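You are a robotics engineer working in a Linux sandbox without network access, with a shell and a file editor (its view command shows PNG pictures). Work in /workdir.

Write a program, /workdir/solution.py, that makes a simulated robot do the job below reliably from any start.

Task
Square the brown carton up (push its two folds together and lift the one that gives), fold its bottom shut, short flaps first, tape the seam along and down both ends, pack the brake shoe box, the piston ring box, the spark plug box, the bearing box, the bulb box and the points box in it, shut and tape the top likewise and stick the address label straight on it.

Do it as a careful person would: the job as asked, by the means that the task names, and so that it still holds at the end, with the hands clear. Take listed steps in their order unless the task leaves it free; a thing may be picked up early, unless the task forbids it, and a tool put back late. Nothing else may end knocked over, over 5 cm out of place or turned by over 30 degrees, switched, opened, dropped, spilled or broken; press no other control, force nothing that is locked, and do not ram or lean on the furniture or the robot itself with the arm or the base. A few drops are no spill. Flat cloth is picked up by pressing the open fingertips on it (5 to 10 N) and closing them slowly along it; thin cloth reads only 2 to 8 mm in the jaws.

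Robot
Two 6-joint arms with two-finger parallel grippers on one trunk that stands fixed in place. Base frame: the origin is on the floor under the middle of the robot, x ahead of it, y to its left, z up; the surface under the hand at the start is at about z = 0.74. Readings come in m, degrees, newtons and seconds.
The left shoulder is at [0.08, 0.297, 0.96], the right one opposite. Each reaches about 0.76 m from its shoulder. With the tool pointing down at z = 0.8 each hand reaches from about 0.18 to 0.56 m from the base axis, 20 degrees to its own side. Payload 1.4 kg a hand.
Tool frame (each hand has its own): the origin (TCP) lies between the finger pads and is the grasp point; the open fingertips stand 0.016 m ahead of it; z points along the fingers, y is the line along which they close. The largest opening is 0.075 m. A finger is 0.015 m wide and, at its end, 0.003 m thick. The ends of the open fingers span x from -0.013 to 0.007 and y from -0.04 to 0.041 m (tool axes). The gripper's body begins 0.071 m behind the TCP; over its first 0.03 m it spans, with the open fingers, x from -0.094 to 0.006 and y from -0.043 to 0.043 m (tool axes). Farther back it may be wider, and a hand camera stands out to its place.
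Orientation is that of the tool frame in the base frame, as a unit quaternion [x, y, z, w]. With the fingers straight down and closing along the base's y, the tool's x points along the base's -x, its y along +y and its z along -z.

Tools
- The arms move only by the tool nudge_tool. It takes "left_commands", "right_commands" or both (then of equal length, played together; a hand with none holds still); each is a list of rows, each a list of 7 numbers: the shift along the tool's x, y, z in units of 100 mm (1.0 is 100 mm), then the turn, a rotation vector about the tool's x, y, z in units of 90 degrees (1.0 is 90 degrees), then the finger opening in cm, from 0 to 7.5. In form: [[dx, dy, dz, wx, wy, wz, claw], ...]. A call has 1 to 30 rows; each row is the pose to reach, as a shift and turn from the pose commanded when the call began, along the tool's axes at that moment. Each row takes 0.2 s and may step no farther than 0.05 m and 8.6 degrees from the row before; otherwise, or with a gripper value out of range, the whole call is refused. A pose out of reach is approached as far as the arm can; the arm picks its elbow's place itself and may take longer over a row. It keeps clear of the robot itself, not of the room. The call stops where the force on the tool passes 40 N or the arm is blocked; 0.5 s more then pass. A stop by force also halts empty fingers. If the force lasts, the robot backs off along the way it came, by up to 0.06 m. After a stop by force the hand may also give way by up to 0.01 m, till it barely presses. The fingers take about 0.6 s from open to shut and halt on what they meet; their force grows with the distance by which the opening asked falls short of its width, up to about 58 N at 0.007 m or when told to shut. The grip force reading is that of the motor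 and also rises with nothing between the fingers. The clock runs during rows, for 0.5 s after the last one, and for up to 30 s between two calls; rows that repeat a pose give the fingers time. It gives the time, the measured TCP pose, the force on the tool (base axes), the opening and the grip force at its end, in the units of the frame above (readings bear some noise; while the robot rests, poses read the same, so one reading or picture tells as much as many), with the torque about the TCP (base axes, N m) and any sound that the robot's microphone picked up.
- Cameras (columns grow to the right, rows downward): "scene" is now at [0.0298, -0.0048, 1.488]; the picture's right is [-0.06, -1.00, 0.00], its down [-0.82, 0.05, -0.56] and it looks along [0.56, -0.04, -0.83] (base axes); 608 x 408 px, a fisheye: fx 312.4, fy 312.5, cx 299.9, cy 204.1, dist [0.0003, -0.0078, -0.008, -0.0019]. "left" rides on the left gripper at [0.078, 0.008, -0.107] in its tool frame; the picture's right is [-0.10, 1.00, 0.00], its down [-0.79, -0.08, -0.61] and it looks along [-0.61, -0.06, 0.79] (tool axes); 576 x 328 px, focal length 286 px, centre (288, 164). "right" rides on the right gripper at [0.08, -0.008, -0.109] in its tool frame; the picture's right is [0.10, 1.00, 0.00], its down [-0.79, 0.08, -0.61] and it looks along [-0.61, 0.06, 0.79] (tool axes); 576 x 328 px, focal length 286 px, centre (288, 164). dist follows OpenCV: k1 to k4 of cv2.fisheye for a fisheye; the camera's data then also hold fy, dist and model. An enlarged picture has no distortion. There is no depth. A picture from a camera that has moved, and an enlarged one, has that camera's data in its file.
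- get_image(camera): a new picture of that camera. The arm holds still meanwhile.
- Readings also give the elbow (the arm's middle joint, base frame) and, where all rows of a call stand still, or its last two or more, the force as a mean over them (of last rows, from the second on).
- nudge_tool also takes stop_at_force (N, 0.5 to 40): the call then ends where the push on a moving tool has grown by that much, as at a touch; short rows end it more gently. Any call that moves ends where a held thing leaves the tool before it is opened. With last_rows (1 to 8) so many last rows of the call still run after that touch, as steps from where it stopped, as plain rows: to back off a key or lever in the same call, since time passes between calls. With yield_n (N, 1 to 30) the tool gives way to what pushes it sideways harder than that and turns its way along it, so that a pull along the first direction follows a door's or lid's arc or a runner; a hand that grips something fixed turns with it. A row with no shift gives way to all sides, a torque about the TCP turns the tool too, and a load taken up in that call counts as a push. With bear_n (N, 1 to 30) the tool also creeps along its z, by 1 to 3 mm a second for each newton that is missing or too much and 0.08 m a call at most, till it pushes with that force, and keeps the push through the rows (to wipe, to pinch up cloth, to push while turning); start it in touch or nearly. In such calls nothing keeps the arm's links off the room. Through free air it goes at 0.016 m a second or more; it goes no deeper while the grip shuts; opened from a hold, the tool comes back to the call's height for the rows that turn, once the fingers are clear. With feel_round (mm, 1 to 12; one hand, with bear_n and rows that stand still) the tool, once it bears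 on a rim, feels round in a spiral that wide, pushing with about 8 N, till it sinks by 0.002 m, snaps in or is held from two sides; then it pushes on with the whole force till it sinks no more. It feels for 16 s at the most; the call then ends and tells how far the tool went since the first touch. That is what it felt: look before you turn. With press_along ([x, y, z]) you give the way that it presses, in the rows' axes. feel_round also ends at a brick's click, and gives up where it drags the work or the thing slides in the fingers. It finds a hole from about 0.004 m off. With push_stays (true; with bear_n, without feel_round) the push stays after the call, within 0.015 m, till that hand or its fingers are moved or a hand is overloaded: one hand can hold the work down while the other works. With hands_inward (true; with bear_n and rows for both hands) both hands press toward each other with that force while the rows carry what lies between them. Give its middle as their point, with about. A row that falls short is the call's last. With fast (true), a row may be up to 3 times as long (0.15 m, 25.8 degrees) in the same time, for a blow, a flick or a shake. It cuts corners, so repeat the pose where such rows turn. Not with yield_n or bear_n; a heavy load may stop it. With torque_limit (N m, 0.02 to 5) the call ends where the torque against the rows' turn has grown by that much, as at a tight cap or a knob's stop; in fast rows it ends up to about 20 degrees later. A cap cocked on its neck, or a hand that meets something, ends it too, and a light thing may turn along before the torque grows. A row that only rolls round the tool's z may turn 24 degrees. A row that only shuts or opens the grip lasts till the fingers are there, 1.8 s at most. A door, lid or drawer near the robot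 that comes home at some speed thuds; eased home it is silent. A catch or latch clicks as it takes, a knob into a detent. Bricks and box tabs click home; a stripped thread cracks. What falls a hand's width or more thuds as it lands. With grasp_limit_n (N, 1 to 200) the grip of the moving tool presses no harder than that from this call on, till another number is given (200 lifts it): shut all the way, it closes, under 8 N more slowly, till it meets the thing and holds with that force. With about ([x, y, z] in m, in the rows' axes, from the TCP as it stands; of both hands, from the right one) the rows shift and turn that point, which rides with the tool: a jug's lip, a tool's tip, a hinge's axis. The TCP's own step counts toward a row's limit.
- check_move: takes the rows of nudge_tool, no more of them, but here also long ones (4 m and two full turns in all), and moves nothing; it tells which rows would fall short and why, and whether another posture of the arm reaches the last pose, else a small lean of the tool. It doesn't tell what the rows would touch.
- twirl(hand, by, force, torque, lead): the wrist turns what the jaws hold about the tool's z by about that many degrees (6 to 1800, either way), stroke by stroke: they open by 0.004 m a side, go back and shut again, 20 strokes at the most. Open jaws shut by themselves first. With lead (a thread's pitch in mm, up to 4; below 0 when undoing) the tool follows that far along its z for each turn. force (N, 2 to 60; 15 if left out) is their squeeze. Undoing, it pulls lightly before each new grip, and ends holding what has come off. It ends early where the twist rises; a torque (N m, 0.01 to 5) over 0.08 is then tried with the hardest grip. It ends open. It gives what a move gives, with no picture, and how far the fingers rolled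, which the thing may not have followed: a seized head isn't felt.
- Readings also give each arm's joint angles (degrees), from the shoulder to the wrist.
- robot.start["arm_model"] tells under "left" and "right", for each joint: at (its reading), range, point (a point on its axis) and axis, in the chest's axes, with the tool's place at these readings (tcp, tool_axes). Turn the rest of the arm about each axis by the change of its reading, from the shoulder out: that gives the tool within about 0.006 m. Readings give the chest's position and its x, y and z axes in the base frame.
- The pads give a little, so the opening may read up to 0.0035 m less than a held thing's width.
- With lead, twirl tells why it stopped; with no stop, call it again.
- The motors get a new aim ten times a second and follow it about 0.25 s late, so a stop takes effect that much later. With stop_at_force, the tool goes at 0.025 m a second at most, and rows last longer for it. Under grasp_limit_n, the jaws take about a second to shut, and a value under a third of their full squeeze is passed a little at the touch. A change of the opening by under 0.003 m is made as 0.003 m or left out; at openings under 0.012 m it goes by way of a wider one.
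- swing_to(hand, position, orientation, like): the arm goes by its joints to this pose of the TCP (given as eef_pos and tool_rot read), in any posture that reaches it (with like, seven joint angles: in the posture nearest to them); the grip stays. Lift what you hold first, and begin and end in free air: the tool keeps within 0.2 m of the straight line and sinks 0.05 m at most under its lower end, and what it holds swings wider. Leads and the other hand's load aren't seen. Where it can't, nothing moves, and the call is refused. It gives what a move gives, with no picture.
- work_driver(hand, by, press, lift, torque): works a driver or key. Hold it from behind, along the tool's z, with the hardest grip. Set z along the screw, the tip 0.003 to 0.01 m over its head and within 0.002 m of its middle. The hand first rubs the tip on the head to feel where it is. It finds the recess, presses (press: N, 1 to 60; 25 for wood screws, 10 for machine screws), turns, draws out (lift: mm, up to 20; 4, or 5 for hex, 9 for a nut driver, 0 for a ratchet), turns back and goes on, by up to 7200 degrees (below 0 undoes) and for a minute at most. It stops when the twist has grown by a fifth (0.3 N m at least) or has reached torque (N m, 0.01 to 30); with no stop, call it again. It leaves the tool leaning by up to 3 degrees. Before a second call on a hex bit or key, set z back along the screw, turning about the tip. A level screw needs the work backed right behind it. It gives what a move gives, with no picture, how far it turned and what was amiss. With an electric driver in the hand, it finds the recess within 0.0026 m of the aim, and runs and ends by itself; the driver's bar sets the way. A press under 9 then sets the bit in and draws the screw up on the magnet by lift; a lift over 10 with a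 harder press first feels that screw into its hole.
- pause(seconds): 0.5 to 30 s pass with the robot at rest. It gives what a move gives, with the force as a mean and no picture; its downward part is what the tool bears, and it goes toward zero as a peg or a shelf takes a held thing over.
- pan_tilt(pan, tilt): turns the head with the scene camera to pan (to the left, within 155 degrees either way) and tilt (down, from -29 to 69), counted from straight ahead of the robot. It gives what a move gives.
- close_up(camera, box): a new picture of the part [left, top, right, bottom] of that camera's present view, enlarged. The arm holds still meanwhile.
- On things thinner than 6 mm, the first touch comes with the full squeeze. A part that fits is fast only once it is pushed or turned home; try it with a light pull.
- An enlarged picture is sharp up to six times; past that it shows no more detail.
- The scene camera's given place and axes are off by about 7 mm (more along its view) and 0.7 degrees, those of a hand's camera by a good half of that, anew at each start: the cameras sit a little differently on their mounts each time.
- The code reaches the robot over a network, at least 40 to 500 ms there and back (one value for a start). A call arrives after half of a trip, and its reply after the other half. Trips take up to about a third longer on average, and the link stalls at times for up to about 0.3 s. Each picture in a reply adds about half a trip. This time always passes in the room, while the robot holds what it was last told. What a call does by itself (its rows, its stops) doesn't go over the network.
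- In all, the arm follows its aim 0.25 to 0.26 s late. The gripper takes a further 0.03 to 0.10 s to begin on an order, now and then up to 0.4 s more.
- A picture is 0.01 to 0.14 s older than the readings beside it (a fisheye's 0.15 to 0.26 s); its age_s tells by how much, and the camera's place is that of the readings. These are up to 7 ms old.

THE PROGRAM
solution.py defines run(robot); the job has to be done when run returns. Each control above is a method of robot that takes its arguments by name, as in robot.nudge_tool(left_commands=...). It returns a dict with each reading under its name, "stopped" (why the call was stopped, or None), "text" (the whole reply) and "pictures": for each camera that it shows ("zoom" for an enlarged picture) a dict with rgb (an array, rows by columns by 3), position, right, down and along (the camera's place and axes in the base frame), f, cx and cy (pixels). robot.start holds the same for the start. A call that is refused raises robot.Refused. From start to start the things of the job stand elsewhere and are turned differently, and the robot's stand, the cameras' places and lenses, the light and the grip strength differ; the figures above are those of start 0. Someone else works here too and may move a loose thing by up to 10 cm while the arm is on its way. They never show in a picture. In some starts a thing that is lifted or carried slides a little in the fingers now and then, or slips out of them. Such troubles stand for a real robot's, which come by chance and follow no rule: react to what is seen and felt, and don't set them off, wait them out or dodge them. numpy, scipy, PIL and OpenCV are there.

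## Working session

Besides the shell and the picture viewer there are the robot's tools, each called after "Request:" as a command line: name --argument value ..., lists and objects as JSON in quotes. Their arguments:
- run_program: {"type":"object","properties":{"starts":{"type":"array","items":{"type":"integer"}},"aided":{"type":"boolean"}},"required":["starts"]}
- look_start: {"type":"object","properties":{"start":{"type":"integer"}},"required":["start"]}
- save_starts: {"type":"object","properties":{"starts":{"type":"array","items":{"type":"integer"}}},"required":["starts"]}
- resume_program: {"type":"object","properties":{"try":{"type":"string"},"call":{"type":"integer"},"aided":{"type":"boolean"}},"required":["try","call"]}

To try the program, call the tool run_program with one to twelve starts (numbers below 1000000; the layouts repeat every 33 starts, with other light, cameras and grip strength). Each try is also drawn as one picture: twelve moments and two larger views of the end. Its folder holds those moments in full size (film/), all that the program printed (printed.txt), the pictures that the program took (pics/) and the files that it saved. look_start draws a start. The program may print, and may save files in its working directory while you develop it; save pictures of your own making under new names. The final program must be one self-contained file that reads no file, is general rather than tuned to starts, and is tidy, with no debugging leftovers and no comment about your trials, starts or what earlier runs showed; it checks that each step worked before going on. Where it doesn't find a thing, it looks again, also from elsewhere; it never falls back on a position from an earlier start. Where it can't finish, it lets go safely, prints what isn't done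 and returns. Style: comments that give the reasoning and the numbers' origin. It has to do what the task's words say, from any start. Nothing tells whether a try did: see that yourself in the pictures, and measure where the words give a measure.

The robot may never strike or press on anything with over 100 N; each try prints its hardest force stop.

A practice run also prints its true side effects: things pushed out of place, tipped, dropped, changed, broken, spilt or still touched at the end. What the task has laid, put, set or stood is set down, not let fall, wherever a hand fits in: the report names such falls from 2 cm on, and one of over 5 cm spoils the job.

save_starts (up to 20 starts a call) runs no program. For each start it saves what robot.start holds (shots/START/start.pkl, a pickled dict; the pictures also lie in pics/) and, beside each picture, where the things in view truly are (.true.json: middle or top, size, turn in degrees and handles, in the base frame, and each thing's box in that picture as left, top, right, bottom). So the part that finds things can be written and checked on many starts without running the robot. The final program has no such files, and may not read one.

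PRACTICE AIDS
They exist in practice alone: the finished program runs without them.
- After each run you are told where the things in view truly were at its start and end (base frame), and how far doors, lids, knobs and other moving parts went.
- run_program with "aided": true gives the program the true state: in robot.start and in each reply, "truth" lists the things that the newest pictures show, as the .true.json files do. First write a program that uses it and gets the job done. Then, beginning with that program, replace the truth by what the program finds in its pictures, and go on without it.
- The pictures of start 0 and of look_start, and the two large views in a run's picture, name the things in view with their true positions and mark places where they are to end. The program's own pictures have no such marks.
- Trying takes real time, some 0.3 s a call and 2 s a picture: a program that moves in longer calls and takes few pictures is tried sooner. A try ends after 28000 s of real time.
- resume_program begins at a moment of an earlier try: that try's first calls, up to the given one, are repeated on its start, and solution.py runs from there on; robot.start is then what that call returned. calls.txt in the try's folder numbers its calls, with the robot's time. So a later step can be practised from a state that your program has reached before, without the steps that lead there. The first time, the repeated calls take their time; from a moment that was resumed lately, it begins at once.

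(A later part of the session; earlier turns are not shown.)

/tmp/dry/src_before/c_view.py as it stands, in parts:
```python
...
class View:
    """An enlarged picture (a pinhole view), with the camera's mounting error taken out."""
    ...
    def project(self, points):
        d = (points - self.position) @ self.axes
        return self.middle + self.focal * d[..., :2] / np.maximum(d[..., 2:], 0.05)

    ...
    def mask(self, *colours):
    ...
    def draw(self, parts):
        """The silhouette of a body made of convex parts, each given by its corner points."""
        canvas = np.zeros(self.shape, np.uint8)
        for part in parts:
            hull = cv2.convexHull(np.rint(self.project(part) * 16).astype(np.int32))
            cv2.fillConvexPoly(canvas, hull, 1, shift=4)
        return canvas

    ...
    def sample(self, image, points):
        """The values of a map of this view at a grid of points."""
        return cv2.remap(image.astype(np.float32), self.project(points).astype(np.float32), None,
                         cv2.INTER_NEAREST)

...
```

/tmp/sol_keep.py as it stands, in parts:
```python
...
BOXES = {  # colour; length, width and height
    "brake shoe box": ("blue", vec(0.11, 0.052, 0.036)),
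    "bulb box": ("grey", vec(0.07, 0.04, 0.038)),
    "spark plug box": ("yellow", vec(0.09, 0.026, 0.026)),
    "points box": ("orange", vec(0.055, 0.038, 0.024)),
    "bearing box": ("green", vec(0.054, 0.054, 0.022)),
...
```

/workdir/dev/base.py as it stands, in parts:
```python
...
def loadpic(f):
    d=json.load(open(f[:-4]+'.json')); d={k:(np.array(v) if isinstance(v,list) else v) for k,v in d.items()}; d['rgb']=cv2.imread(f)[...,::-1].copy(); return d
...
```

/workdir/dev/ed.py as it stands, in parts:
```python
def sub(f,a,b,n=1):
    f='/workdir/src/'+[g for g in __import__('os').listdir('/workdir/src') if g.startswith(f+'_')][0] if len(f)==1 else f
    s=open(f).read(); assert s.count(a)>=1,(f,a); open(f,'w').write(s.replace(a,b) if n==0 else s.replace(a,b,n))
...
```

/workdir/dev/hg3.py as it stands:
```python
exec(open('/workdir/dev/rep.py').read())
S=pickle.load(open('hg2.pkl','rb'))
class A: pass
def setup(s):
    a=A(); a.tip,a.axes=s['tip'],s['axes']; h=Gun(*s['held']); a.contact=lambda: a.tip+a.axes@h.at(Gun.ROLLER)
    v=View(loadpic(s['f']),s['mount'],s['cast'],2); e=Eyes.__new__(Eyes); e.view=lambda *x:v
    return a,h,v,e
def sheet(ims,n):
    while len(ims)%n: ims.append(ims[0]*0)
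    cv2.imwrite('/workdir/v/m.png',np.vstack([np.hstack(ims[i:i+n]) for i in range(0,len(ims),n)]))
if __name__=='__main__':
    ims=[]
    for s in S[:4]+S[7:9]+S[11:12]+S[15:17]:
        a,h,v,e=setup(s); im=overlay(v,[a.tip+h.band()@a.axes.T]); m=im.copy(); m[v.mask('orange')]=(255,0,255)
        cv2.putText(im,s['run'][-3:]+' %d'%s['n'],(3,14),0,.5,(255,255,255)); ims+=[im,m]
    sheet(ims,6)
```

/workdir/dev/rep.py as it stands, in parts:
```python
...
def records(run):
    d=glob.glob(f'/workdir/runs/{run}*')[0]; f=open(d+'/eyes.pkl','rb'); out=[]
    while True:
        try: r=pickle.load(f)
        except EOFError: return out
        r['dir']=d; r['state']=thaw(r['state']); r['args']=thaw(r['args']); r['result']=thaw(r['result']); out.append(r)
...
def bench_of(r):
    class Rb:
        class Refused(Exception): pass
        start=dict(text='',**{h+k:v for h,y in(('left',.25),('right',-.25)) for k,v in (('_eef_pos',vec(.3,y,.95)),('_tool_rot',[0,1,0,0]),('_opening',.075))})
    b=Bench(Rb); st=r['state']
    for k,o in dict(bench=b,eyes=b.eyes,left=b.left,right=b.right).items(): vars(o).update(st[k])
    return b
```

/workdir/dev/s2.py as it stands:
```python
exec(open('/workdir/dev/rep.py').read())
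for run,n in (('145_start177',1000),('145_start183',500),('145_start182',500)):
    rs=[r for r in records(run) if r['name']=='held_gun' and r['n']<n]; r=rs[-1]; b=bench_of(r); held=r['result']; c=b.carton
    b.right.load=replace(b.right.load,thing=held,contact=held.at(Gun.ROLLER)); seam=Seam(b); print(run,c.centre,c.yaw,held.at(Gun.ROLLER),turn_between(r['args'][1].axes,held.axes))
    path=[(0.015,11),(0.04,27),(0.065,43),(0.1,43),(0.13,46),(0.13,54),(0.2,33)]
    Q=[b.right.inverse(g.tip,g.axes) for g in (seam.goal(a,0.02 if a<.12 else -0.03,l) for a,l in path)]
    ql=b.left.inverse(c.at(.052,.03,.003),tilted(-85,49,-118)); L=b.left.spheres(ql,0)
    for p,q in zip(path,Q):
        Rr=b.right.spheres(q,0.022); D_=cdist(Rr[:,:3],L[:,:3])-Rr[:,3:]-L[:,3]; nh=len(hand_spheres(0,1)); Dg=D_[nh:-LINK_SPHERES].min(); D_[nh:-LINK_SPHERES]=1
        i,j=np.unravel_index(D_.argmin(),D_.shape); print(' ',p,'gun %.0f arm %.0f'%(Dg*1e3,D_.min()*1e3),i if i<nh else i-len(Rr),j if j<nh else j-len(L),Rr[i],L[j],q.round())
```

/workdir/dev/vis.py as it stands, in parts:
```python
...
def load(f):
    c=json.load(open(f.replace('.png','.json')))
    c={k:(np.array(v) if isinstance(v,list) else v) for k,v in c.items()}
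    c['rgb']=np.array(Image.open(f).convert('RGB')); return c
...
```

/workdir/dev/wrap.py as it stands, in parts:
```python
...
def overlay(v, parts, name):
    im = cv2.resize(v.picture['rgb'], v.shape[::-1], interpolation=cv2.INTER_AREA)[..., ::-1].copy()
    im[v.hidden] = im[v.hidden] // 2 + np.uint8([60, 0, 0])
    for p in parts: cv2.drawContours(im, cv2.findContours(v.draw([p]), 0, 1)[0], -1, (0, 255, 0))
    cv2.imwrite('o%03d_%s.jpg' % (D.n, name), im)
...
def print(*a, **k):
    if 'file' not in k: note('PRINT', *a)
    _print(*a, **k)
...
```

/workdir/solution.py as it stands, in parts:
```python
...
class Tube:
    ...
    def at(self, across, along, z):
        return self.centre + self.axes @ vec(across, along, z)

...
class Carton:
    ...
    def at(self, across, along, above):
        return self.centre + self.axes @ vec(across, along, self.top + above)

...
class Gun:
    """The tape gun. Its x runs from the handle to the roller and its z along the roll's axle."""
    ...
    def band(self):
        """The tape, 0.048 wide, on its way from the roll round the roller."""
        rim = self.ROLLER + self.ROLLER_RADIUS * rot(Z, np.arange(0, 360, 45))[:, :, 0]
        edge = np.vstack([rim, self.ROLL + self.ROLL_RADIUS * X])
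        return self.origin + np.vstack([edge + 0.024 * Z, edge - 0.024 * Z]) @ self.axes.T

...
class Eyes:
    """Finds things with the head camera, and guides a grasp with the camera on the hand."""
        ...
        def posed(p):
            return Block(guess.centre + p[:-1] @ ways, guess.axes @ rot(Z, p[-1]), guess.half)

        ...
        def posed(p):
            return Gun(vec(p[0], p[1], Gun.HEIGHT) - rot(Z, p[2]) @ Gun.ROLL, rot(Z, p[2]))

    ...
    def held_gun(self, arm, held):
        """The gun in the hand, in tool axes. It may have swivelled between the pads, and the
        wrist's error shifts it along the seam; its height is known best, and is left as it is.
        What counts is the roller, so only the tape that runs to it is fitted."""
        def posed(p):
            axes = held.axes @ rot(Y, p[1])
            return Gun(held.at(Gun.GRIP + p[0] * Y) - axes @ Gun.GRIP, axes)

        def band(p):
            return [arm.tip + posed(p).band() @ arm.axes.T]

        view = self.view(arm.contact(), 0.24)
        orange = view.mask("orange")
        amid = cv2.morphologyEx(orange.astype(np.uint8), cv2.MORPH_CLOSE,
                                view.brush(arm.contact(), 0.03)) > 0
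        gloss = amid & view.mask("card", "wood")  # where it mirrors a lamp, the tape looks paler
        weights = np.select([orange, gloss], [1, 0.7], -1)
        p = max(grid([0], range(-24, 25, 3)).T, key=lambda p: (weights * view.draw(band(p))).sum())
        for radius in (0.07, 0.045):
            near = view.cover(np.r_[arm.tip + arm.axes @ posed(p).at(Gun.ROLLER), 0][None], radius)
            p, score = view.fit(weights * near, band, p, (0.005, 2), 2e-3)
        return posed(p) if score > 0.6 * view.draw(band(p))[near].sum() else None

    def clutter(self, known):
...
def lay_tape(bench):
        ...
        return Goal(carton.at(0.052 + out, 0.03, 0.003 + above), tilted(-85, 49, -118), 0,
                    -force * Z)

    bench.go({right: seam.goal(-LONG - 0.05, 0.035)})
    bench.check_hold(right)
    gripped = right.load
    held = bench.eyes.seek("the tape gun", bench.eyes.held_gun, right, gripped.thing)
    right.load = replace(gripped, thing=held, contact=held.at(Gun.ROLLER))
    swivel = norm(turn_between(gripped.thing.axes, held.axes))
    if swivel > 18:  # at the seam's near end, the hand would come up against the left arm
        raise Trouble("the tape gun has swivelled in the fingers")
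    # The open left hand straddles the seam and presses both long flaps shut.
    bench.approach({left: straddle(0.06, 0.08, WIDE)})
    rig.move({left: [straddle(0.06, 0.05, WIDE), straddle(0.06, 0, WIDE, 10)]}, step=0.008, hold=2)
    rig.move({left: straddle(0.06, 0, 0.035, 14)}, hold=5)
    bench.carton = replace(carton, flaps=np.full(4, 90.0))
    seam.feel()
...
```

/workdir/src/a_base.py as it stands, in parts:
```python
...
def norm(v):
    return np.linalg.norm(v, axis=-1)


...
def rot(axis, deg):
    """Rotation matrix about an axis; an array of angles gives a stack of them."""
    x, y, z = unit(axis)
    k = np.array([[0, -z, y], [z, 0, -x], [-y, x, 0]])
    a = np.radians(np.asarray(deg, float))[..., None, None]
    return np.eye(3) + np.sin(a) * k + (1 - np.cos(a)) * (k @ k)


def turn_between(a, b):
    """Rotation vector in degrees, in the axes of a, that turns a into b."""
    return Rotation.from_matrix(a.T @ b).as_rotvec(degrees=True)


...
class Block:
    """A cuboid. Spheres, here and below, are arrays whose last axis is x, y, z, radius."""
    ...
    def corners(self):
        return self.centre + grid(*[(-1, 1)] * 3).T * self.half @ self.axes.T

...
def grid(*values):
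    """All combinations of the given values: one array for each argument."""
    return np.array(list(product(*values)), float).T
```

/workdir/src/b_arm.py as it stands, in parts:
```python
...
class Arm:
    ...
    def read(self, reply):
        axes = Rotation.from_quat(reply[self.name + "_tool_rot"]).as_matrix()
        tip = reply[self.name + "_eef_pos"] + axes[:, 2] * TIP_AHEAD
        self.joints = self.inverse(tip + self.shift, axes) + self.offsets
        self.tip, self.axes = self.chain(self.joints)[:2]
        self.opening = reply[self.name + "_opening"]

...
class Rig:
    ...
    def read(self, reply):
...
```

View /workdir/v/m.png

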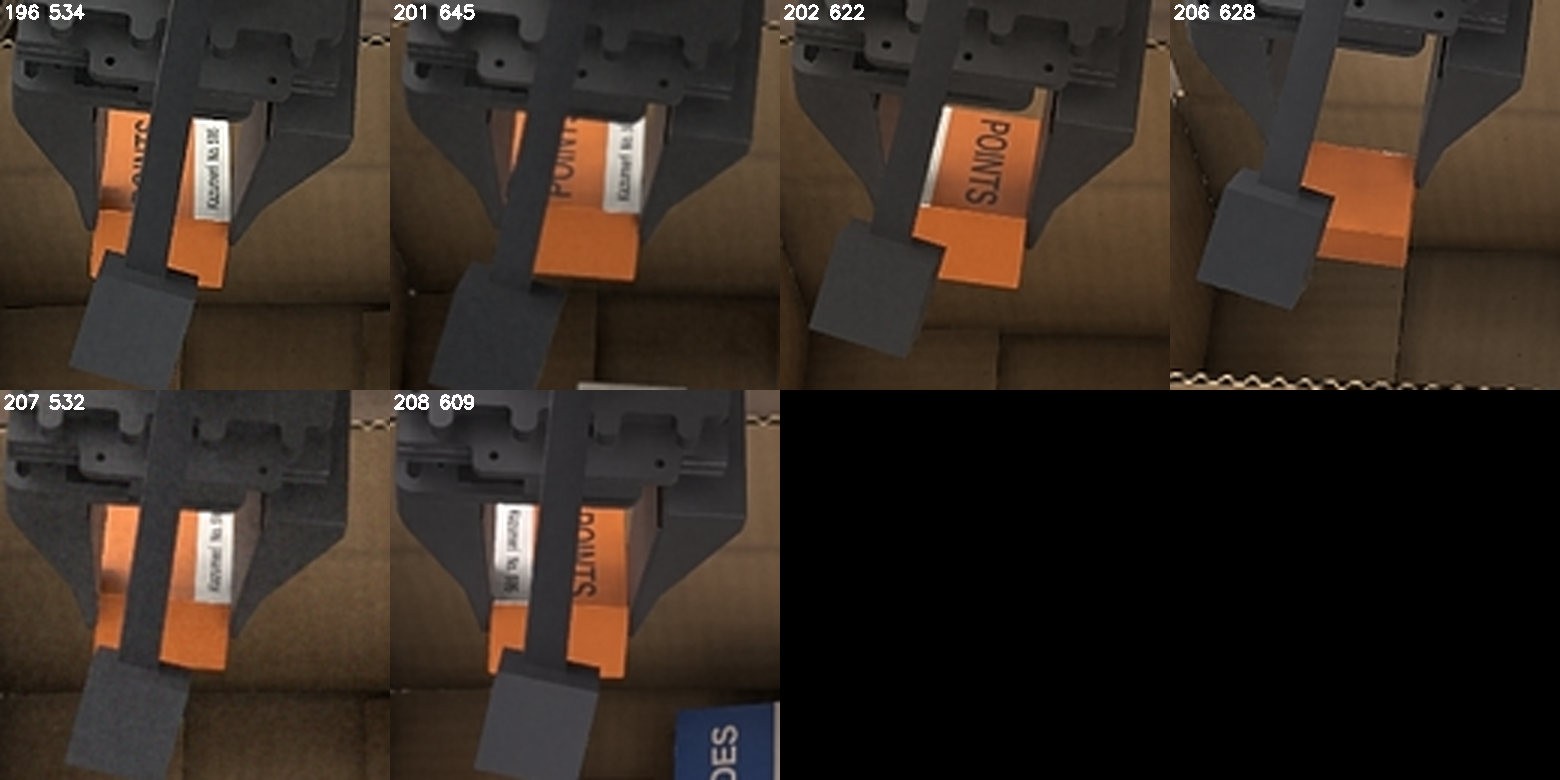

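```bash
cd /workdir; python - <<'EOF'
import cv2,numpy as np
ims=[]
for n in [415,420,497,498,535,537,612,613,649,737,738,1139]:
    im=cv2.resize(cv2.imread(f'runs/147_start227/pics/{n}_zoom.png'),(420,420)); cv2.putText(im,str(n),(3,18),0,.6,(255,255,255),2); ims.append(im)
cv2.imwrite('v/m.png',np.vstack([np.hstack(ims[k:k+4]) for k in range(0,12,4)]))
EOF
dev/m 146_start194 398 444 | cut -c1-120; grep -n "def attempt" -A24 src/f_bench.py; grep -n "def back_off" -A36 src/f_bench.py; sed -n 173,185p src/f_bench.py
```

```text
398 r [.538 -.03 .917] e[0 2 5] o21.8 
399 r [.54 -.03 .946] e[2 2 4] o21.8 
400 r [.517 -.019 .935] e[1 1 -5] o21.8 
401 r [.517 -.019 .935] e[0 1 -5] o21.8 
402 r [.517 -.019 .935] e[0 1 -5] o21.8 
403 r [.515 -.02 .936] e[-2 0 -4] o21.8 
404 ! heard: rip
404 r [.518 -.02 .93] e[2 0 -2] F8 o21.8 
405 r [.514 -.017 .93] e[13 -6 0] F8 o21.8 
406 ! heard: rip
406 r [.492 -.005 .93] e[8 -3 0] F8 o21.8 
407 ! heard: rip
407 r [.471 .004 .929] e[4 -3 -1] F8 o21.8 
408 ! heard: rip
408 r [.452 .016 .929] e[1 -1 -1] F8 o21.8 
409 ! heard: rip
409 r [.434 .027 .928] e[1 1 0] F8 o21.8 
410 l [.339 .077 .961] e[2 -3 1] o35.0 
411 l [.375 .148 .958] e[-1 -1 -2] 
413 l [.433 .09 .917] e[1 4 -3] F17 
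414 ! heard: rip
414 r [.417 .035 .927] e[-3 1 -1] F8 o21.8 
415 ! heard: rip
415 r [0.4 .041 .925] e[-4 -2 -2] F8 o21.8 
416 ! heard: rip
416 r [.384 .052 .924] e[-3 0 -2] F8 o21.8 
417 ! heard: rip
417 r [.364 .063 .921] e[-7 2 -2] F8 o21.8 
418 r [.351 .067 .92] e[-3 -3 -1] F8 o21.8 
419 r [.349 .071 .921] e[0 -2 1] F6 o21.8 
420 r [.346 .074 .921] e[1 -2 0] F6 o21.8 
421 r [.342 .076 .921] e[1 -1 0] F6 o21.8 
422 r [.337 .079 .921] e[1 -1 0] F6 o21.8 
423 ! heard: rip
423 r [.354 .078 .919] e[-11 13 -2] F10 o21.8 
424 ! heard: rip
424 r [.339 .078 .92] e[3 -2 -1] F8 o21.8 
425 r [.335 .08 .92] e[3 -3 0] F8 o21.8 
426 r [.326 .084 .919] e[-2 -1 -1] F8 o21.8 
427 r [.297 .071 .875] e[-26 -16 -44] r8 F8 o21.8 
428 r [.304 .106 .899] e[-4 10 6] o21.8 
429 r [.304 0.1 .891] e[-3 4 -2] o21.8 
430 r [.305 .097 .889] e[-2 1 -4] o21.8 
431 r [.306 .097 .888] e[-2 1 -4] o21.8 
432 r [.319 .074 .899] e[13 -23 6] r4 F7 o21.8 
433 ! heard: rip
433 r [.334 .086 .885] e[8 -1 9] F7 o21.8 
434 r [.333 .085 .874] e[7 -1 6] F7 o21.8 
435 ! heard: rip
435 r [.333 .085 .865] e[7 -1 2] F7 o21.8 
436 r [.325 .094 .859] e[3 5 -1] o21.8 
437 r [.304 .094 .85] e[-1 -4 -16] o21.8 
438 r [.287 .106 .862] e[0 -2 -10] o21.8 
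439 r [.271 .117 .874] e[1 -1 -5] o21.8 
440 ! heard: snap
440 r [.251 .129 .881] e[-1 3 -3] o21.8 
441 r [.233 .138 .89] e[-1 2 0] o21.8 
442 r [.216 .147 .894] e[-1 1 -2] o21.8 
443 l [.459 .137 .97] e[-2 -2 0] 
444 r [.249 .133 .985] e[1 4 8] o21.8 
209:    def attempt(self, action, *args, tries=5):
210-        """Do action(bench, *args); after trouble, back off and begin it anew."""
211-        troubled = False
212-        for left in reversed(range(tries)):
213-            try:
214-                if troubled:
215-                    self.back_off()
216-                return action(self, *args)
217-            except (Trouble, self.rig.robot.Refused) as trouble:
218-                if not left:
219-                    raise Trouble(trouble) from trouble
220-                print(f"{trouble}; trying again")
221-                troubled = True
222-
223-
224-def survey(bench):
225-    """Find everything. Where to look first follows from the table's near edge and its right end."""
226-    eyes = bench.eyes
227-    eyes.seek("the carton", eyes.balance)
228-    eyes.seek("the instruction card", eyes.room)
229-    corner = vec(eyes.edge, eyes.wall, 0)
230-    bench.see_carton(bench.carton or Tube(corner + vec(0.15, 0.58, 0), 0, 0))
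231-    bench.label = eyes.seek("the label", eyes.label, corner + vec(0.33, 0.1, 0), LABEL_HEIGHT, 0.5)
232-    bench.feeder = feeder_of(bench.label)
233-    bench.items = eyes.boxes(BOXES, [bench.carton])
179:    def back_off(self):
180-        """Stop pushing, draw the hands away, put back what they hold, and go to rest."""
181-        rig = self.rig
182-        for arm in self.arms:
183-            arm.trim = np.zeros(3)
184-        with suppress(Trouble):
185-            rig.move({arm: Goal(arm.tip, arm.axes) for arm in self.arms}, hold=2)
186-        for arm in self.arms:
187-            self.lost(arm)
188-            if not arm.load and arm.opening > arm.aim.jaws + 0.002:  # it has hold of the carton
189-                self.let_go(arm, arm.opening + 0.025)
190-        for arm, _ in product(self.arms, range(6)):
191-            if rig.clearance(arm, arm.joints, self.things()) < 0.015:
192-                away = Z if arm.load and arm.load.name == GUN else Z - arm.axes[:, 2]
193-                with suppress(Trouble):
194-                    rig.move({arm: arm.aim.moved(0.02 * away)}, step=0.01)
195-        for arm in self.arms:
196-            if not arm.load:
197-                with suppress(Trouble):  # it may get through once the other one is out of its way
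198-                    self.rest(arm)
199-        for arm in self.arms:
200-            if arm.load and arm.load.source:
201-                self.carton = self.glance_at_carton() or self.carton
202-                self.put_down(arm, arm.load.source, anyhow=True)
203-        self.rest()
204-        if rig.adrift:
205-            for arm in self.arms:
206-                rig.anchor(arm)
207-        rig.adrift = False
208-
209-    def attempt(self, action, *args, tries=5):
210-        """Do action(bench, *args); after trouble, back off and begin it anew."""
211-        troubled = False
212-        for left in reversed(range(tries)):
213-            try:
214-                if troubled:
215-                    self.back_off()
                raise Trouble(f"a box lies where the {load.name} is to go")
            return self.put_down(arm, place, anyhow=True)
        self.let_go(arm, min(WIDE, load.width + 0.026))
        self.items[load.name] = place
        rig.move({arm: arm.aim.moved(0.08 * Z)})

    def back_off(self):
        """Stop pushing, draw the hands away, put back what they hold, and go to rest."""
        rig = self.rig
        for arm in self.arms:
            arm.trim = np.zeros(3)
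        with suppress(Trouble):
            rig.move({arm: Goal(arm.tip, arm.axes) for arm in self.arms}, hold=2)
```

View /workdir/v/m.png

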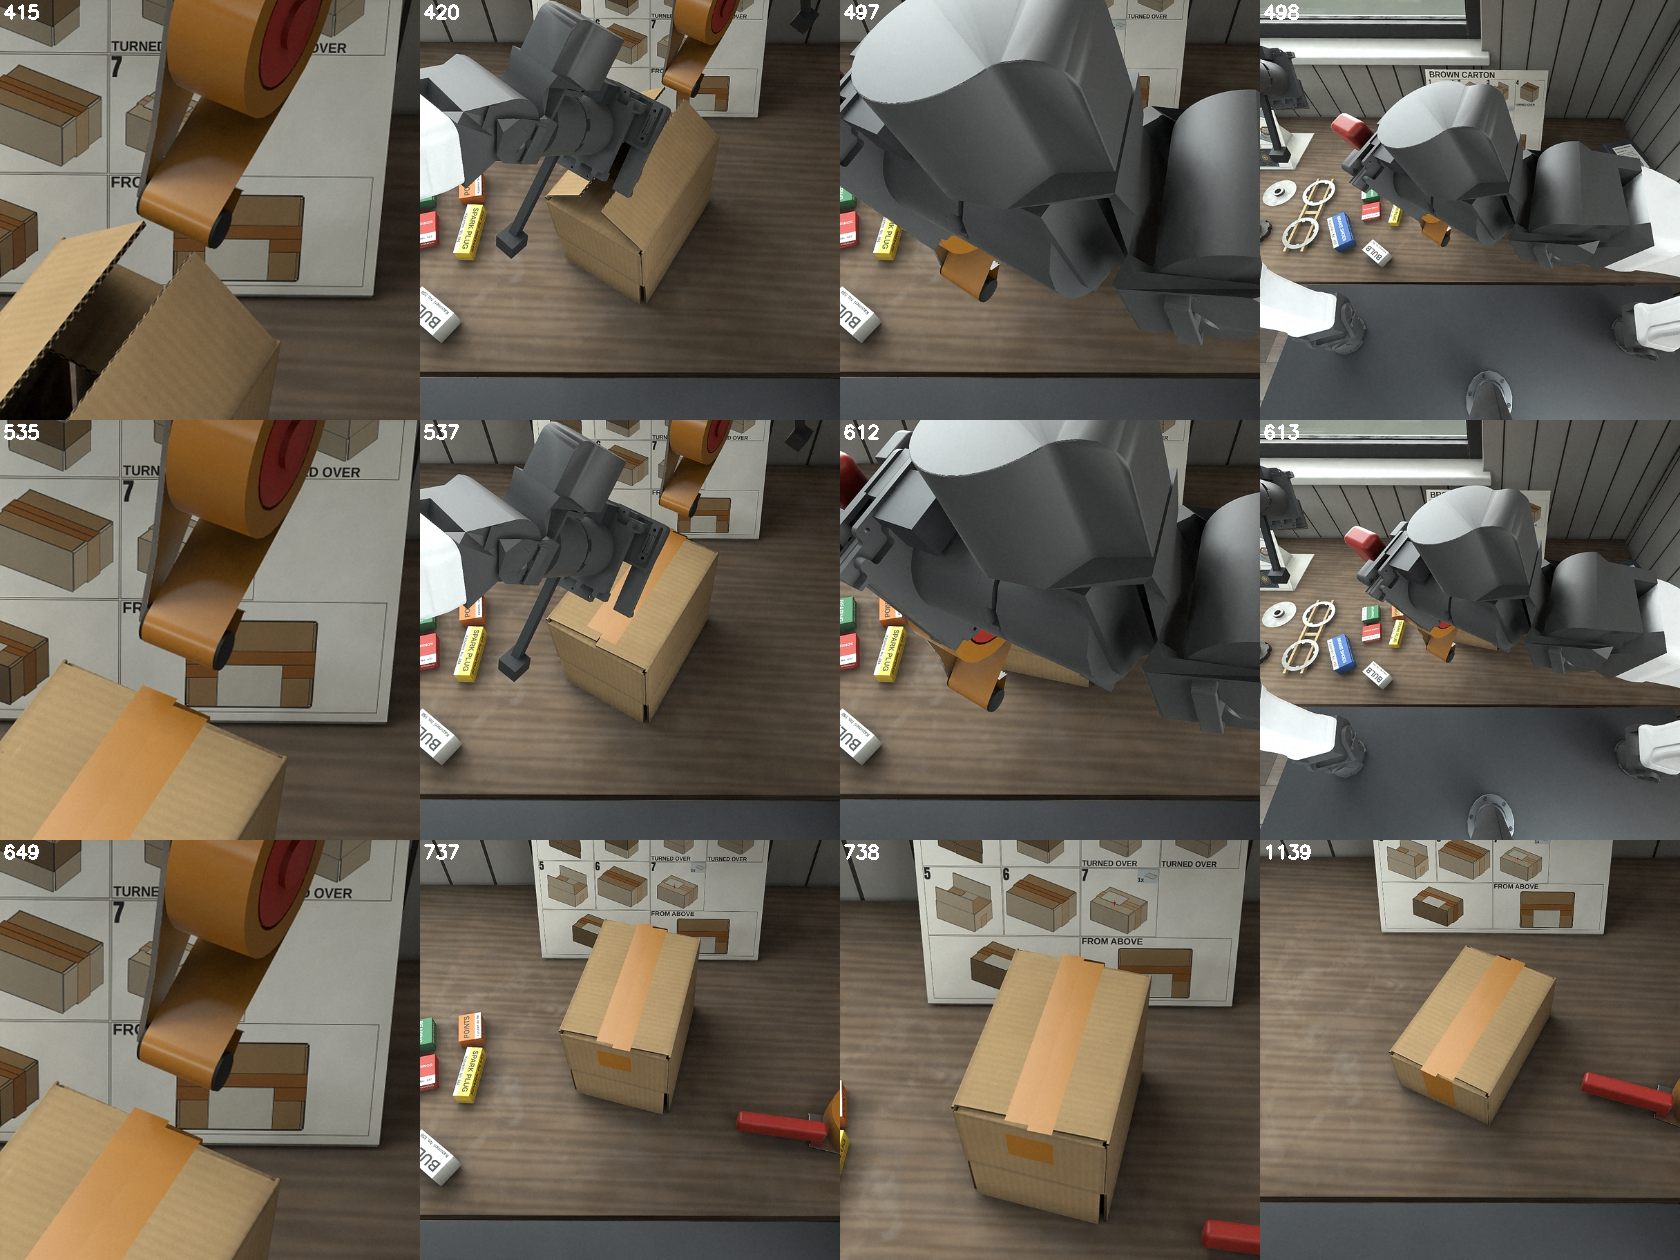

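```bash
cd /workdir; cat > dev/s_.py <<'EOF'
import glob,re,os
rows=[]
for d in sorted(glob.glob('/workdir/runs/1[34]*_start*')):
    if int(os.path.basename(d)[:3])<136 or not os.path.exists(d+'/log.txt'): continue
    n=int(d.split('start')[1]); cur=None
    for l in open(d+'/log.txt',errors='ignore'):
        if 'held gun True' in l:
            v=[float(x) for x in re.findall(r'\[([^\]]*)\]',l)[0].split()]; cur=[v[1],v[0],n%33,os.path.basename(d),int(l.split()[0]),'ok',0,'']; rows.append(cur)
        elif cur and '=====' in l: cur=None
        elif cur and 'heard' in l: cur[7]+=' %d%s'%(int(l.split()[0])-cur[4],'S' if 'snap' in l else '')
        elif cur and 'PRINT' in l: cur[5]='FAIL'; cur[6]=int(l.split()[0])-cur[4]
rows.sort()
import numpy as np
for lo,hi in((-30,-4),(-4,4),(4,10),(10,16),(16,22),(22,50)):
    g=[r for r in rows if lo<=r[0]<hi]; print(lo,hi,len(g),sum(r[5]=='FAIL' for r in g))
for r in rows:
    if r[5]=='FAIL' or r[0]>19: print(*r)
EOF
python dev/s_.py; dev/m 143_start161 575 606 | cut -c1-100; dev/m 143_start161 1008 1036 | cut -c1-100
```

```text
-30 -4 19 5
-4 4 20 3
4 10 55 2
10 16 47 1
16 22 14 1
22 50 7 0
-25.0 24.0 29 146_start194 874 FAIL 49 
-22.0 23.0 29 146_start194 790 FAIL 49 
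-6.0 -5.0 7 144_start172 322 FAIL 41  19 41S
-5.0 -5.0 7 144_start172 399 FAIL 42  28 42S
-5.0 10.0 29 143_start161 378 FAIL 48  25 43 48S
-2.0 11.0 29 143_start161 452 FAIL 44  21 44S
3.0 2.0 10 137_start142 859 FAIL 90  24 26 28 34 36 37 38 39 44 45 46 47 48 50 58 59 61
3.0 35.0 15 145_start180 371 FAIL 5 
4.0 46.0 25 146_start190 346 FAIL 41 
5.0 1.0 10 139_start142 849 FAIL 61  24 26 28 33 35 36 37 38 43 44 45 46 47 49 57 58 60 73S
12.0 -1.0 2 137_start134 496 FAIL 38  19 38S
21.0 5.0 30 143_start162 792 ok 0  21S 22S 23 25 32 34 35 36 37 42 43 44 45 49 59 61 67S
21.0 95.0 12 145_start177 964 FAIL 67  26 27 29 37 40 41 42 47 48 49 50 51 58 71S
23.0 10.0 29 136_start128 339 ok 0  23 25 26 36 38 39 40 41 46 47 48 49 55 56 64 65 71S
24.0 6.0 29 136_start95 359 ok 0  22 24 25 31 37 38 39 40 45 46 47 48 49 53 62 64 70S
25.0 5.0 29 136_start95 772 ok 0  21 23 26 31 33 34 35 36 41 42 43 44 45 48 56 58 65S
25.0 11.0 29 136_start128 738 ok 0  20S 21S 22 25 32 34 35 36 37 42 43 44 45 49 58 60 67S
29.0 2.0 29 143_start161 962 ok 0  22 24 26 31 33 34 35 36 41 42 43 44 45 48 56 58 64S
29.0 8.0 29 146_start194 372 ok 0  21 24 32 34 35 36 37 42 43 44 45 51 52 61 63 68S
33.0 1.0 29 143_start161 527 ok 0  23 25 27 37 39 40 41 42 47 48 49 50 54 63 65 72S
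575 ! heard: rip
575 r [.405 .048 .928] e[-3 0 -2] F8 o21.8 
576 ! heard: rip
576 r [.389 .057 .925] e[-3 -1 -3] F8 o21.8 
577 ! heard: rip
577 r [.368 .067 .923] e[-6 -1 -2] F8 o21.8 
578 r [.352 .075 .921] e[-6 -3 -2] F8 o21.8 
579 r [.353 .077 .922] e[0 -3 1] F6 o21.8 
580 r [.351 .079 .922] e[2 -4 0] F6 o21.8 
581 ! heard: rip
581 r [.345 .084 .921] e[1 -1 0] F6 o21.8 
582 r [.341 .088 .921] e[1 0 0] F6 o21.8 
583 r [.336 .091 .921] e[0 1 0] F6 o21.8 
584 r [.318 .096 .905] e[-13 3 -16] r3 F6 o21.8 
585 r [.311 .116 .903] e[-7 15 7] o21.8 
586 r [.312 .109 .894] e[-5 8 -2] o21.8 
587 r [.315 .104 .89] e[-3 3 -5] o21.8 
588 r [.317 .104 .893] e[-1 3 -2] o21.8 
589 r [.324 .089 .901] e[9 -13 5] F6 o21.8 
590 ! heard: rip
590 r [.332 .099 .886] e[4 4 7] F6 o21.8 
591 r [.33 .098 .874] e[3 3 3] F6 o21.8 
592 ! heard: rip
592 r [.33 .096 .868] e[2 1 2] F6 o21.8 
593 r [.329 .095 .865] e[1 0 2] F6 o21.8 
594 r [.323 .101 .86] e[-1 4 -3] o21.8 
595 r [.306 0.1 .856] e[-1 -7 -13] o21.8 
596 r [.289 .115 .867] e[0 -2 -7] o21.8 
597 r [.271 .127 .876] e[-1 0 -4] o21.8 
598 r [.255 .138 .884] e[0 1 -3] o21.8 
599 ! heard: snap
599 r [.237 .146 .892] e[-1 -1 -1] o21.8 
600 r [.219 .159 .898] e[-1 2 -1] o21.8 
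601 l [.467 .142 .971] e[-1 -1 1] 
602 r [.258 .14 .979] e[3 3 2] o21.8 
606 r [.274 -.45 .797] e[1 2 3] o21.8 
1008 r [.342 .079 .849] e[-2 -1 1] F6 o21.8 
1009 r [.341 .079 .849] e[2 -3 0] F6 o21.8 
1010 ! heard: rip
1010 r [.337 .084 .849] e[2 -1 0] F6 o21.8 
1011 r [.332 .087 .849] e[2 -1 0] F6 o21.8 
1012 r [.328 .09 .85] e[1 0 1] F6 o21.8 
1013 r [.31 .097 .837] e[-12 5 -13] F6 o21.8 
1014 r [.303 .113 .828] e[-5 13 5] o21.8 
1015 r [.303 .107 .822] e[-5 7 -2] o21.8 
1016 r [.306 .104 .82] e[-2 3 -4] o21.8 
1017 r [.313 .09 .827] e[7 -12 3] F5 o21.8 
1018 ! heard: rip
1018 r [.32 0.1 .815] e[4 4 7] F5 o21.8 
1019 r [.319 .099 .801] e[3 3 2] F5 o21.8 
1020 ! heard: rip
1020 r [.318 .098 .796] e[2 2 2] F5 o21.8 
1021 r [.311 .103 .791] e[-1 5 0] o21.8 
1022 r [.294 0.1 .787] e[-1 -8 -10] o21.8 
1023 r [.279 .113 .797] e[1 -5 -7] o21.8 
1024 r [.26 .126 .807] e[-1 -1 -2] o21.8 
1025 r [.242 .139 .812] e[-1 1 -3] o21.8 
1026 ! heard: snap
1026 r [.225 .15 .82] e[-1 2 -1] o21.8 
1027 r [.208 .158 .827] e[-1 1 0] o21.8 
1028 l [.452 .144 .897] e[-1 -2 1] 
1029 r [.242 .141 .902] e[2 2 -1] o21.8 
1032 r [.257 -.439 0.8] e[2 0 6] o21.8 
1033 r [.256 -.439 .797] e[0 0 3] o21.8 
1034 r [.256 -.439 .794] e[0 -1 0] o21.8 
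1035 r [.258 -.439 .77] e[2 0 -1] o21.8 
1036 r [.258 -.438 .766] e[2 1 -1] o21.8 
```

```bash
cd /workdir/dev; grep -ah "held gun True" ../runs/1[12]*/log.txt | grep -a "\] \[" | sed 's/.*True//; s/[][]/ /g' | awk '{print $2,$7}' | sort -n | uniq | tr '\n' ';'; cat > hb.py <<'EOF'
exec(open('/workdir/dev/rep.py').read())
out=[]
for d in sorted(glob.glob('/workdir/runs/14[56]_*')):
    run=os.path.basename(d); rs=[r for r in records(run) if r['name']=='carton' and r['state']['left'].get('load') and r['state']['left']['load'].name in BOXES and r['n']>400]
    fs=sorted(glob.glob(d+'/pics/*.png'),key=lambda f:int(os.path.basename(f).split('_')[0]))
    cand={int(cv2.imread(b).sum()):b for a,b in zip(fs,fs[1:]) if 'left' in a and 'zoom' in b}
    for r in rs:
        n,h=r['views'][-1]
        if n not in cand: continue
        b=bench_of(r); a=b.left; e=r['state']['eyes']; t=a.load.thing
        out.append(dict(run=run,n=r['n'],f=cand[n],mount=e['mount'],cast=e['cast'],tip=a.tip,axes=a.axes,name=a.load.name,held=(t.centre,t.axes,t.half),hidden=h))
pickle.dump(out,open('hb.pkl','wb')); print(len(out))
EOF
python hb.py; sed -n 240,275p ../src/e_eyes.py; grep -n "class Block" -A32 ../src/*.py | cut -d- -f3- | head -50; grep -n "def holding" -A8 ../src/b_arm.py; grep -n "balked" ../src/*.py; grep -n "def approach" -A14 ../src/f_bench.py
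```

```text
-6. 6;-4. 6;-3. 2;-3. 4;-2. 3;-1. -3;-1. -4;-1. 2;-0. -0;-0. -1;-0. -2;-0. -3;-0. -4;-0. 0;-0. 1;-0. 2;-0. 3;-0. 4;0. -1;0. -3;0. 0;0. 1;0. 2;0. 3;0. 6;1. 1;1. 3;3. 0;3. 1;4. -0;4. 0;4. 1;5. 1;6. 1;6. 2;7. 0;8. -0;8. 1;8. 2;9. -0;9. -1;9. 2;10. -0;10. -1;10. 0;11. 0;11. 1;12. -0;12. -1;12. 1;13. -2;14. -0;14. -2;15. -1;15. -2;23. -4;26. -4;27. -5;144
    def fit_box(self, view, name, guess, in_sight=0.15, ways=(X, Y)):
        """A box fitted by turning a guess and shifting it these ways, and how well it stands out
        from the table around it; that counts only if such a share of it is in sight."""
        def posed(p):
            return Block(guess.centre + p[:-1] @ ways, guess.axes @ rot(Z, p[-1]), guess.half)

        colour = BOXES[name][0]
        foreign = view.mask("wood", "card", *(c for c in BRIGHT_COLOURS if c != colour))
        if colour in ("orange", "yellow"):  # glare on their tops gives them the carton's colour
            foreign &= ~(view.mask("card") & (view.light > view.table_light() + 0.1))
        foreign = cv2.morphologyEx(foreign.astype(np.uint8), cv2.MORPH_OPEN,
                                   view.brush(guess.centre, 0.004))  # print is not table
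        weights = 1.0 - 2 * foreign
        if view.position[2] < TABLE + 0.12:  # from so low, the wall or the sign is behind the box
            backdrop = cv2.morphologyEx((~view.mask("wood", "card", colour)).astype(np.uint8),
                                        cv2.MORPH_OPEN, view.brush(guess.centre, 0.025))
            weights = np.minimum(weights, 1 - 1.3 * backdrop)
        weights *= ~view.hidden
        scales = vec(*[0.006] * len(ways), 10)
        box = posed(view.fit(weights, lambda p: posed(p).parts(), 0 * scales, scales, 1e-4)[0])
        outline = view.draw([box.corners()]) > 0
        around = view.draw([replace(box, half=box.half + 0.006).corners()]) > 0
        inside, around = outline & ~view.hidden, around & ~outline & ~view.hidden
        if (inside.sum() <= in_sight * outline.sum() or not around.any()
                or view.mask(colour)[inside].mean() < 0.12):
            return 0, box
        return weights[inside].mean() - weights[around].clip(0).mean(), box

    def box_in(self, view, name):
        """The best of the patches that have a box's colour, fitted."""
        colour, size = BOXES[name]
        found = [(0, None)]
        for patch in view.patches(view.mask(colour) & ~view.hidden, 0.0003, most=0.012):
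            points = view.locate(patch, TABLE + 0.7 * size[2])
            middle = points.mean(0)
            if (-0.01 < middle[0] - self.edge < 0.55 and middle[1] < self.wall + STATION
../src/a_base.py:99:class Block:
    """A cuboid. Spheres, here and below, are arrays whose last axis is x, y, z, radius."""

    centre: np.ndarray
    axes: np.ndarray
    half: np.ndarray

    def gap(self, spheres):
        d = np.abs((spheres[..., :3] - self.centre) @ self.axes) - self.half
        return norm(np.maximum(d, 0)) + np.minimum(d.max(-1), 0) - spheres[..., 3]

    def corners(self):
        return self.centre + grid(*[(-1, 1)] * 3).T * self.half @ self.axes.T

    def blocks(self):
        return [self]

    def parts(self):
        return [self.corners()]

    def points(self, counts=(5, 3, 2)):
        """A lattice of points that fills it, as spheres without a radius."""
        lattice = grid(*(np.linspace(-1, 1, n) for n in counts)).T
        return np.c_[self.centre + lattice * self.half @ self.axes.T, np.zeros(len(lattice))]


def placed(spheres, origin, axes):
    """Spheres given in a frame, in the frame around it."""
    return np.c_[origin + spheres[:, :3] @ axes.T, spheres[:, 3]]


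def grid(*values):
    """All combinations of the given values: one array for each argument."""
187:    def holding(self, place):
188-        """The goal that brings what is held to a place."""
189-        axes = place.axes @ self.load.thing.axes.T
190-        return Goal(place.centre - axes @ self.load.thing.centre, axes, 0)
191-
192-    def holds(self):
193-        """The pads give, so the opening reads up to 3.5 mm less than the width; with the thing
194-        askew between them, it reads up to a tenth more."""
195-        return self.load.width - 0.007 < self.opening < 1.1 * self.load.width + 0.004
../src/f_bench.py:18:        self.balked = []  # boxes that have been taken out of the carton once, for a new grasp
../src/g_boxes.py:314:    if arm.tip[2] > height + 0.018 and name not in bench.balked:  # it has slewed in the fingers
../src/g_boxes.py:315:        bench.balked.append(name)
80:    def approach(self, goals):
81-        """Bring the hands next to the carton, and make sure that it is still there."""
82-        before = self.carton
83-        self.go(goals)
84-        self.rig.settle(*goals)
85-        seen = self.glance_at_carton()
86-        if not seen or shifted(before, seen):  # or else the hands hide it
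87-            self.rest(*goals)
88-            if shifted(before, self.see_carton()):
89-                raise Trouble("the carton has moved")
90-            self.carton = before
91-            self.go(goals)
92-            self.rig.settle(*goals)
93-
94-    def descend(self, arm, name, goal):
```

```bash
cd /workdir/dev; cp ../solution.py /workdir/dev/final_147.py; mkdir -p /workdir/dev/src147; cp ../src/*.py src147/; cat > e_.py <<'EOF'
exec(open('/workdir/dev/ed.py').read())
sub('e','''        return posed(p) if score > 0.6 * view.draw(band(p))[near].sum() else None
''','''        if score <= 0.6 * view.draw(band(p))[near].sum():
            return None
        # 9 mm of the shift are sag. The rest is mostly a roll of the wrist, 0.19 from the roller.
        axes = posed(p).axes @ rot(Z, 0.7 * np.degrees((p[0] + 0.009) / 0.19))
        return Gun(posed(p).at(Gun.ROLLER) - axes @ Gun.ROLLER, axes)

    def hangs_by_end(self, arm):
        """Whether the box that is held over the carton has swung down between the pads: the carton
        then shows where the far half of the box's top ought to be."""
        box, view = arm.load.thing, self.view(arm.tip, 0.4, shrink=1)
        top = grid(np.linspace(0, 0.6, 7), np.linspace(-0.6, 0.6, 9), [1]).T * box.half
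        points = (arm.tip + (box.centre + top @ box.axes.T) @ arm.axes.T)[None]
        card, own = (view.sample(view.mask(*colours), points).mean()
                     for colours in (("card", "wood"), (BOXES[arm.load.name][0],)))
        return card, own
''')
sub('i','''swivel = norm(turn_between(gripped.thing.axes, held.axes))''','''swivel = abs(turn_between(gripped.thing.axes, held.axes) @ Y)''')
EOF
python e_.py; grep -n "def turn_between" -A4 ../src/a_base.py; sed -n 98,104p ../src/c_view.py; cat s2.py | tail -8
cat > hb2.py <<'EOF'
__name__='x'
exec(open('hg3.py').read())
B=pickle.load(open('hb.pkl','rb'))
P=[s for s in B if s['name']=='points box']; print([ (s['run'][-3:],s['tip']) for s in P])
res=[]
for s in B:
    a=A(); a.tip,a.axes=s['tip'],s['axes']; a.load=A(); a.load.thing=Block(*s['held']); a.load.name=s['name']
    v=View(loadpic(s['f']),s['mount'],s['cast'],1); e=Eyes.__new__(Eyes); e.view=lambda *x,**k:v
    r=e.hangs_by_end(a); im=overlay(v,[a.tip+a.load.thing.corners()@a.axes.T]); c=v.project(a.tip).astype(int)
    im=cv2.resize(im[c[1]-80:c[1]+40,c[0]-60:c[0]+60],(200,200)); cv2.putText(im,'%s %.2f %.2f'%(s['run'][-3:],*r),(3,194),0,.5,(255,255,255)); res.append((s['name'],r,im))
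ims=[]
for n in BOXES:
    g=sorted([x for x in res if x[0]==n],key=lambda x:-x[1][0]); print(n,[tuple(np.round(x[1],2).tolist()) for x in g[:10]]); ims+=[x[2] for x in g[:8]]
sheet(ims,8)
EOF
python hb2.py
```

```text
77:def turn_between(a, b):
78-    """Rotation vector in degrees, in the axes of a, that turns a into b."""
79-    return Rotation.from_matrix(a.T @ b).as_rotvec(degrees=True)
80-
81-
    def sample(self, image, points):
        """The values of a map of this view at a grid of points."""
        return cv2.remap(image.astype(np.float32), self.project(points).astype(np.float32), None,
                         cv2.INTER_NEAREST)

    def patches(self, mask, least, most=np.inf):
        """The pixels of each patch of a mask whose area on the table is within these bounds."""
    rs=[r for r in records(run) if r['name']=='held_gun' and r['n']<n]; r=rs[-1]; b=bench_of(r); held=r['result']; c=b.carton
    b.right.load=replace(b.right.load,thing=held,contact=held.at(Gun.ROLLER)); seam=Seam(b); print(run,c.centre,c.yaw,held.at(Gun.ROLLER),turn_between(r['args'][1].axes,held.axes))
    path=[(0.015,11),(0.04,27),(0.065,43),(0.1,43),(0.13,46),(0.13,54),(0.2,33)]
    Q=[b.right.inverse(g.tip,g.axes) for g in (seam.goal(a,0.02 if a<.12 else -0.03,l) for a,l in path)]
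    ql=b.left.inverse(c.at(.052,.03,.003),tilted(-85,49,-118)); L=b.left.spheres(ql,0)
    for p,q in zip(path,Q):
        Rr=b.right.spheres(q,0.022); D_=cdist(Rr[:,:3],L[:,:3])-Rr[:,3:]-L[:,3]; nh=len(hand_spheres(0,1)); Dg=D_[nh:-LINK_SPHERES].min(); D_[nh:-LINK_SPHERES]=1
        i,j=np.unravel_index(D_.argmin(),D_.shape); print(' ',p,'gun %.0f arm %.0f'%(Dg*1e3,D_.min()*1e3),i if i<nh else i-len(Rr),j if j<nh else j-len(L),Rr[i],L[j],q.round())
[('177', array([0.356, 0.093, 0.969])), ('178', array([0.358, 0.095, 0.97 ])), ('179', array([0.359, 0.095, 0.969])), ('180', array([0.359, 0.097, 0.97 ])), ('181', array([0.359, 0.095, 0.969])), ('182', array([0.4  , 0.099, 0.967])), ('183', array([0.359, 0.097, 0.971])), ('184', array([0.363, 0.097, 0.967])), ('185', array([0.356, 0.099, 0.964])), ('186', array([0.362, 0.095, 0.97 ])), ('187', array([0.359, 0.096, 0.963])), ('188', array([0.354, 0.096, 0.969])), ('177', array([0.355, 0.096, 0.969])), ('178', array([0.355, 0.098, 0.97 ])), ('181', array([0.36 , 0.094, 0.971])), ('189', array([0.355, 0.098, 0.97 ])), ('190', array([0.363, 0.097, 0.972])), ('191', array([0.359, 0.095, 0.967])), ('192', array([0.356, 0.098, 0.969])), ('193', array([0.36 , 0.096, 0.97 ])), ('194', array([0.364, 0.1  , 0.969])), ('195', array([0.362, 0.095, 0.969])), ('198', array([0.359, 0.1  , 0.969])), ('199', array([0.357, 0.104, 0.963]))]
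brake shoe box [(0.05000000074505806, 0.5400000214576721), (0.0, 0.3499999940395355), (0.0, 0.33000001311302185), (0.0, 0.33000001311302185), (0.0, 0.3199999928474426), (0.0, 0.3199999928474426), (0.0, 0.3799999952316284), (0.0, 0.4000000059604645), (0.0, 0.30000001192092896), (0.0, 0.23999999463558197)]
bulb box [(0.0, 1.0), (0.0, 1.0), (0.0, 1.0), (0.0, 1.0), (0.0, 1.0), (0.0, 1.0), (0.0, 1.0), (0.0, 1.0), (0.0, 1.0), (0.0, 1.0)]
spark plug box [(0.10000000149011612, 0.019999999552965164), (0.05999999865889549, 0.019999999552965164), (0.029999999329447746, 0.05000000074505806), (0.029999999329447746, 0.05000000074505806), (0.019999999552965164, 0.019999999552965164), (0.019999999552965164, 0.019999999552965164), (0.019999999552965164, 0.029999999329447746), (0.019999999552965164, 0.0), (0.019999999552965164, 0.019999999552965164), (0.0, 0.0)]
points box [(0.20999999344348907, 0.4399999976158142), (0.17000000178813934, 0.4399999976158142), (0.17000000178813934, 0.17000000178813934), (0.17000000178813934, 0.46000000834465027), (0.1599999964237213, 0.5600000023841858), (0.1599999964237213, 0.4399999976158142), (0.10999999940395355, 0.4399999976158142), (0.10000000149011612, 0.4399999976158142), (0.05999999865889549, 0.4099999964237213), (0.05999999865889549, 0.5699999928474426)]
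bearing box [(0.0, 0.7300000190734863), (0.0, 0.6200000047683716), (0.0, 0.7099999785423279), (0.0, 0.6800000071525574), (0.0, 0.7599999904632568), (0.0, 0.699999988079071), (0.0, 0.7099999785423279), (0.0, 0.6000000238418579), (0.0, 0.6499999761581421), (0.0, 0.5699999928474426)]
piston ring box [(0.05000000074505806, 0.699999988079071), (0.029999999329447746, 0.699999988079071), (0.019999999552965164, 0.7099999785423279), (0.019999999552965164, 0.6800000071525574), (0.0, 0.8600000143051147), (0.0, 0.8299999833106995), (0.0, 0.7300000190734863), (0.0, 0.7799999713897705), (0.0, 0.8600000143051147), (0.0, 0.699999988079071)]
```

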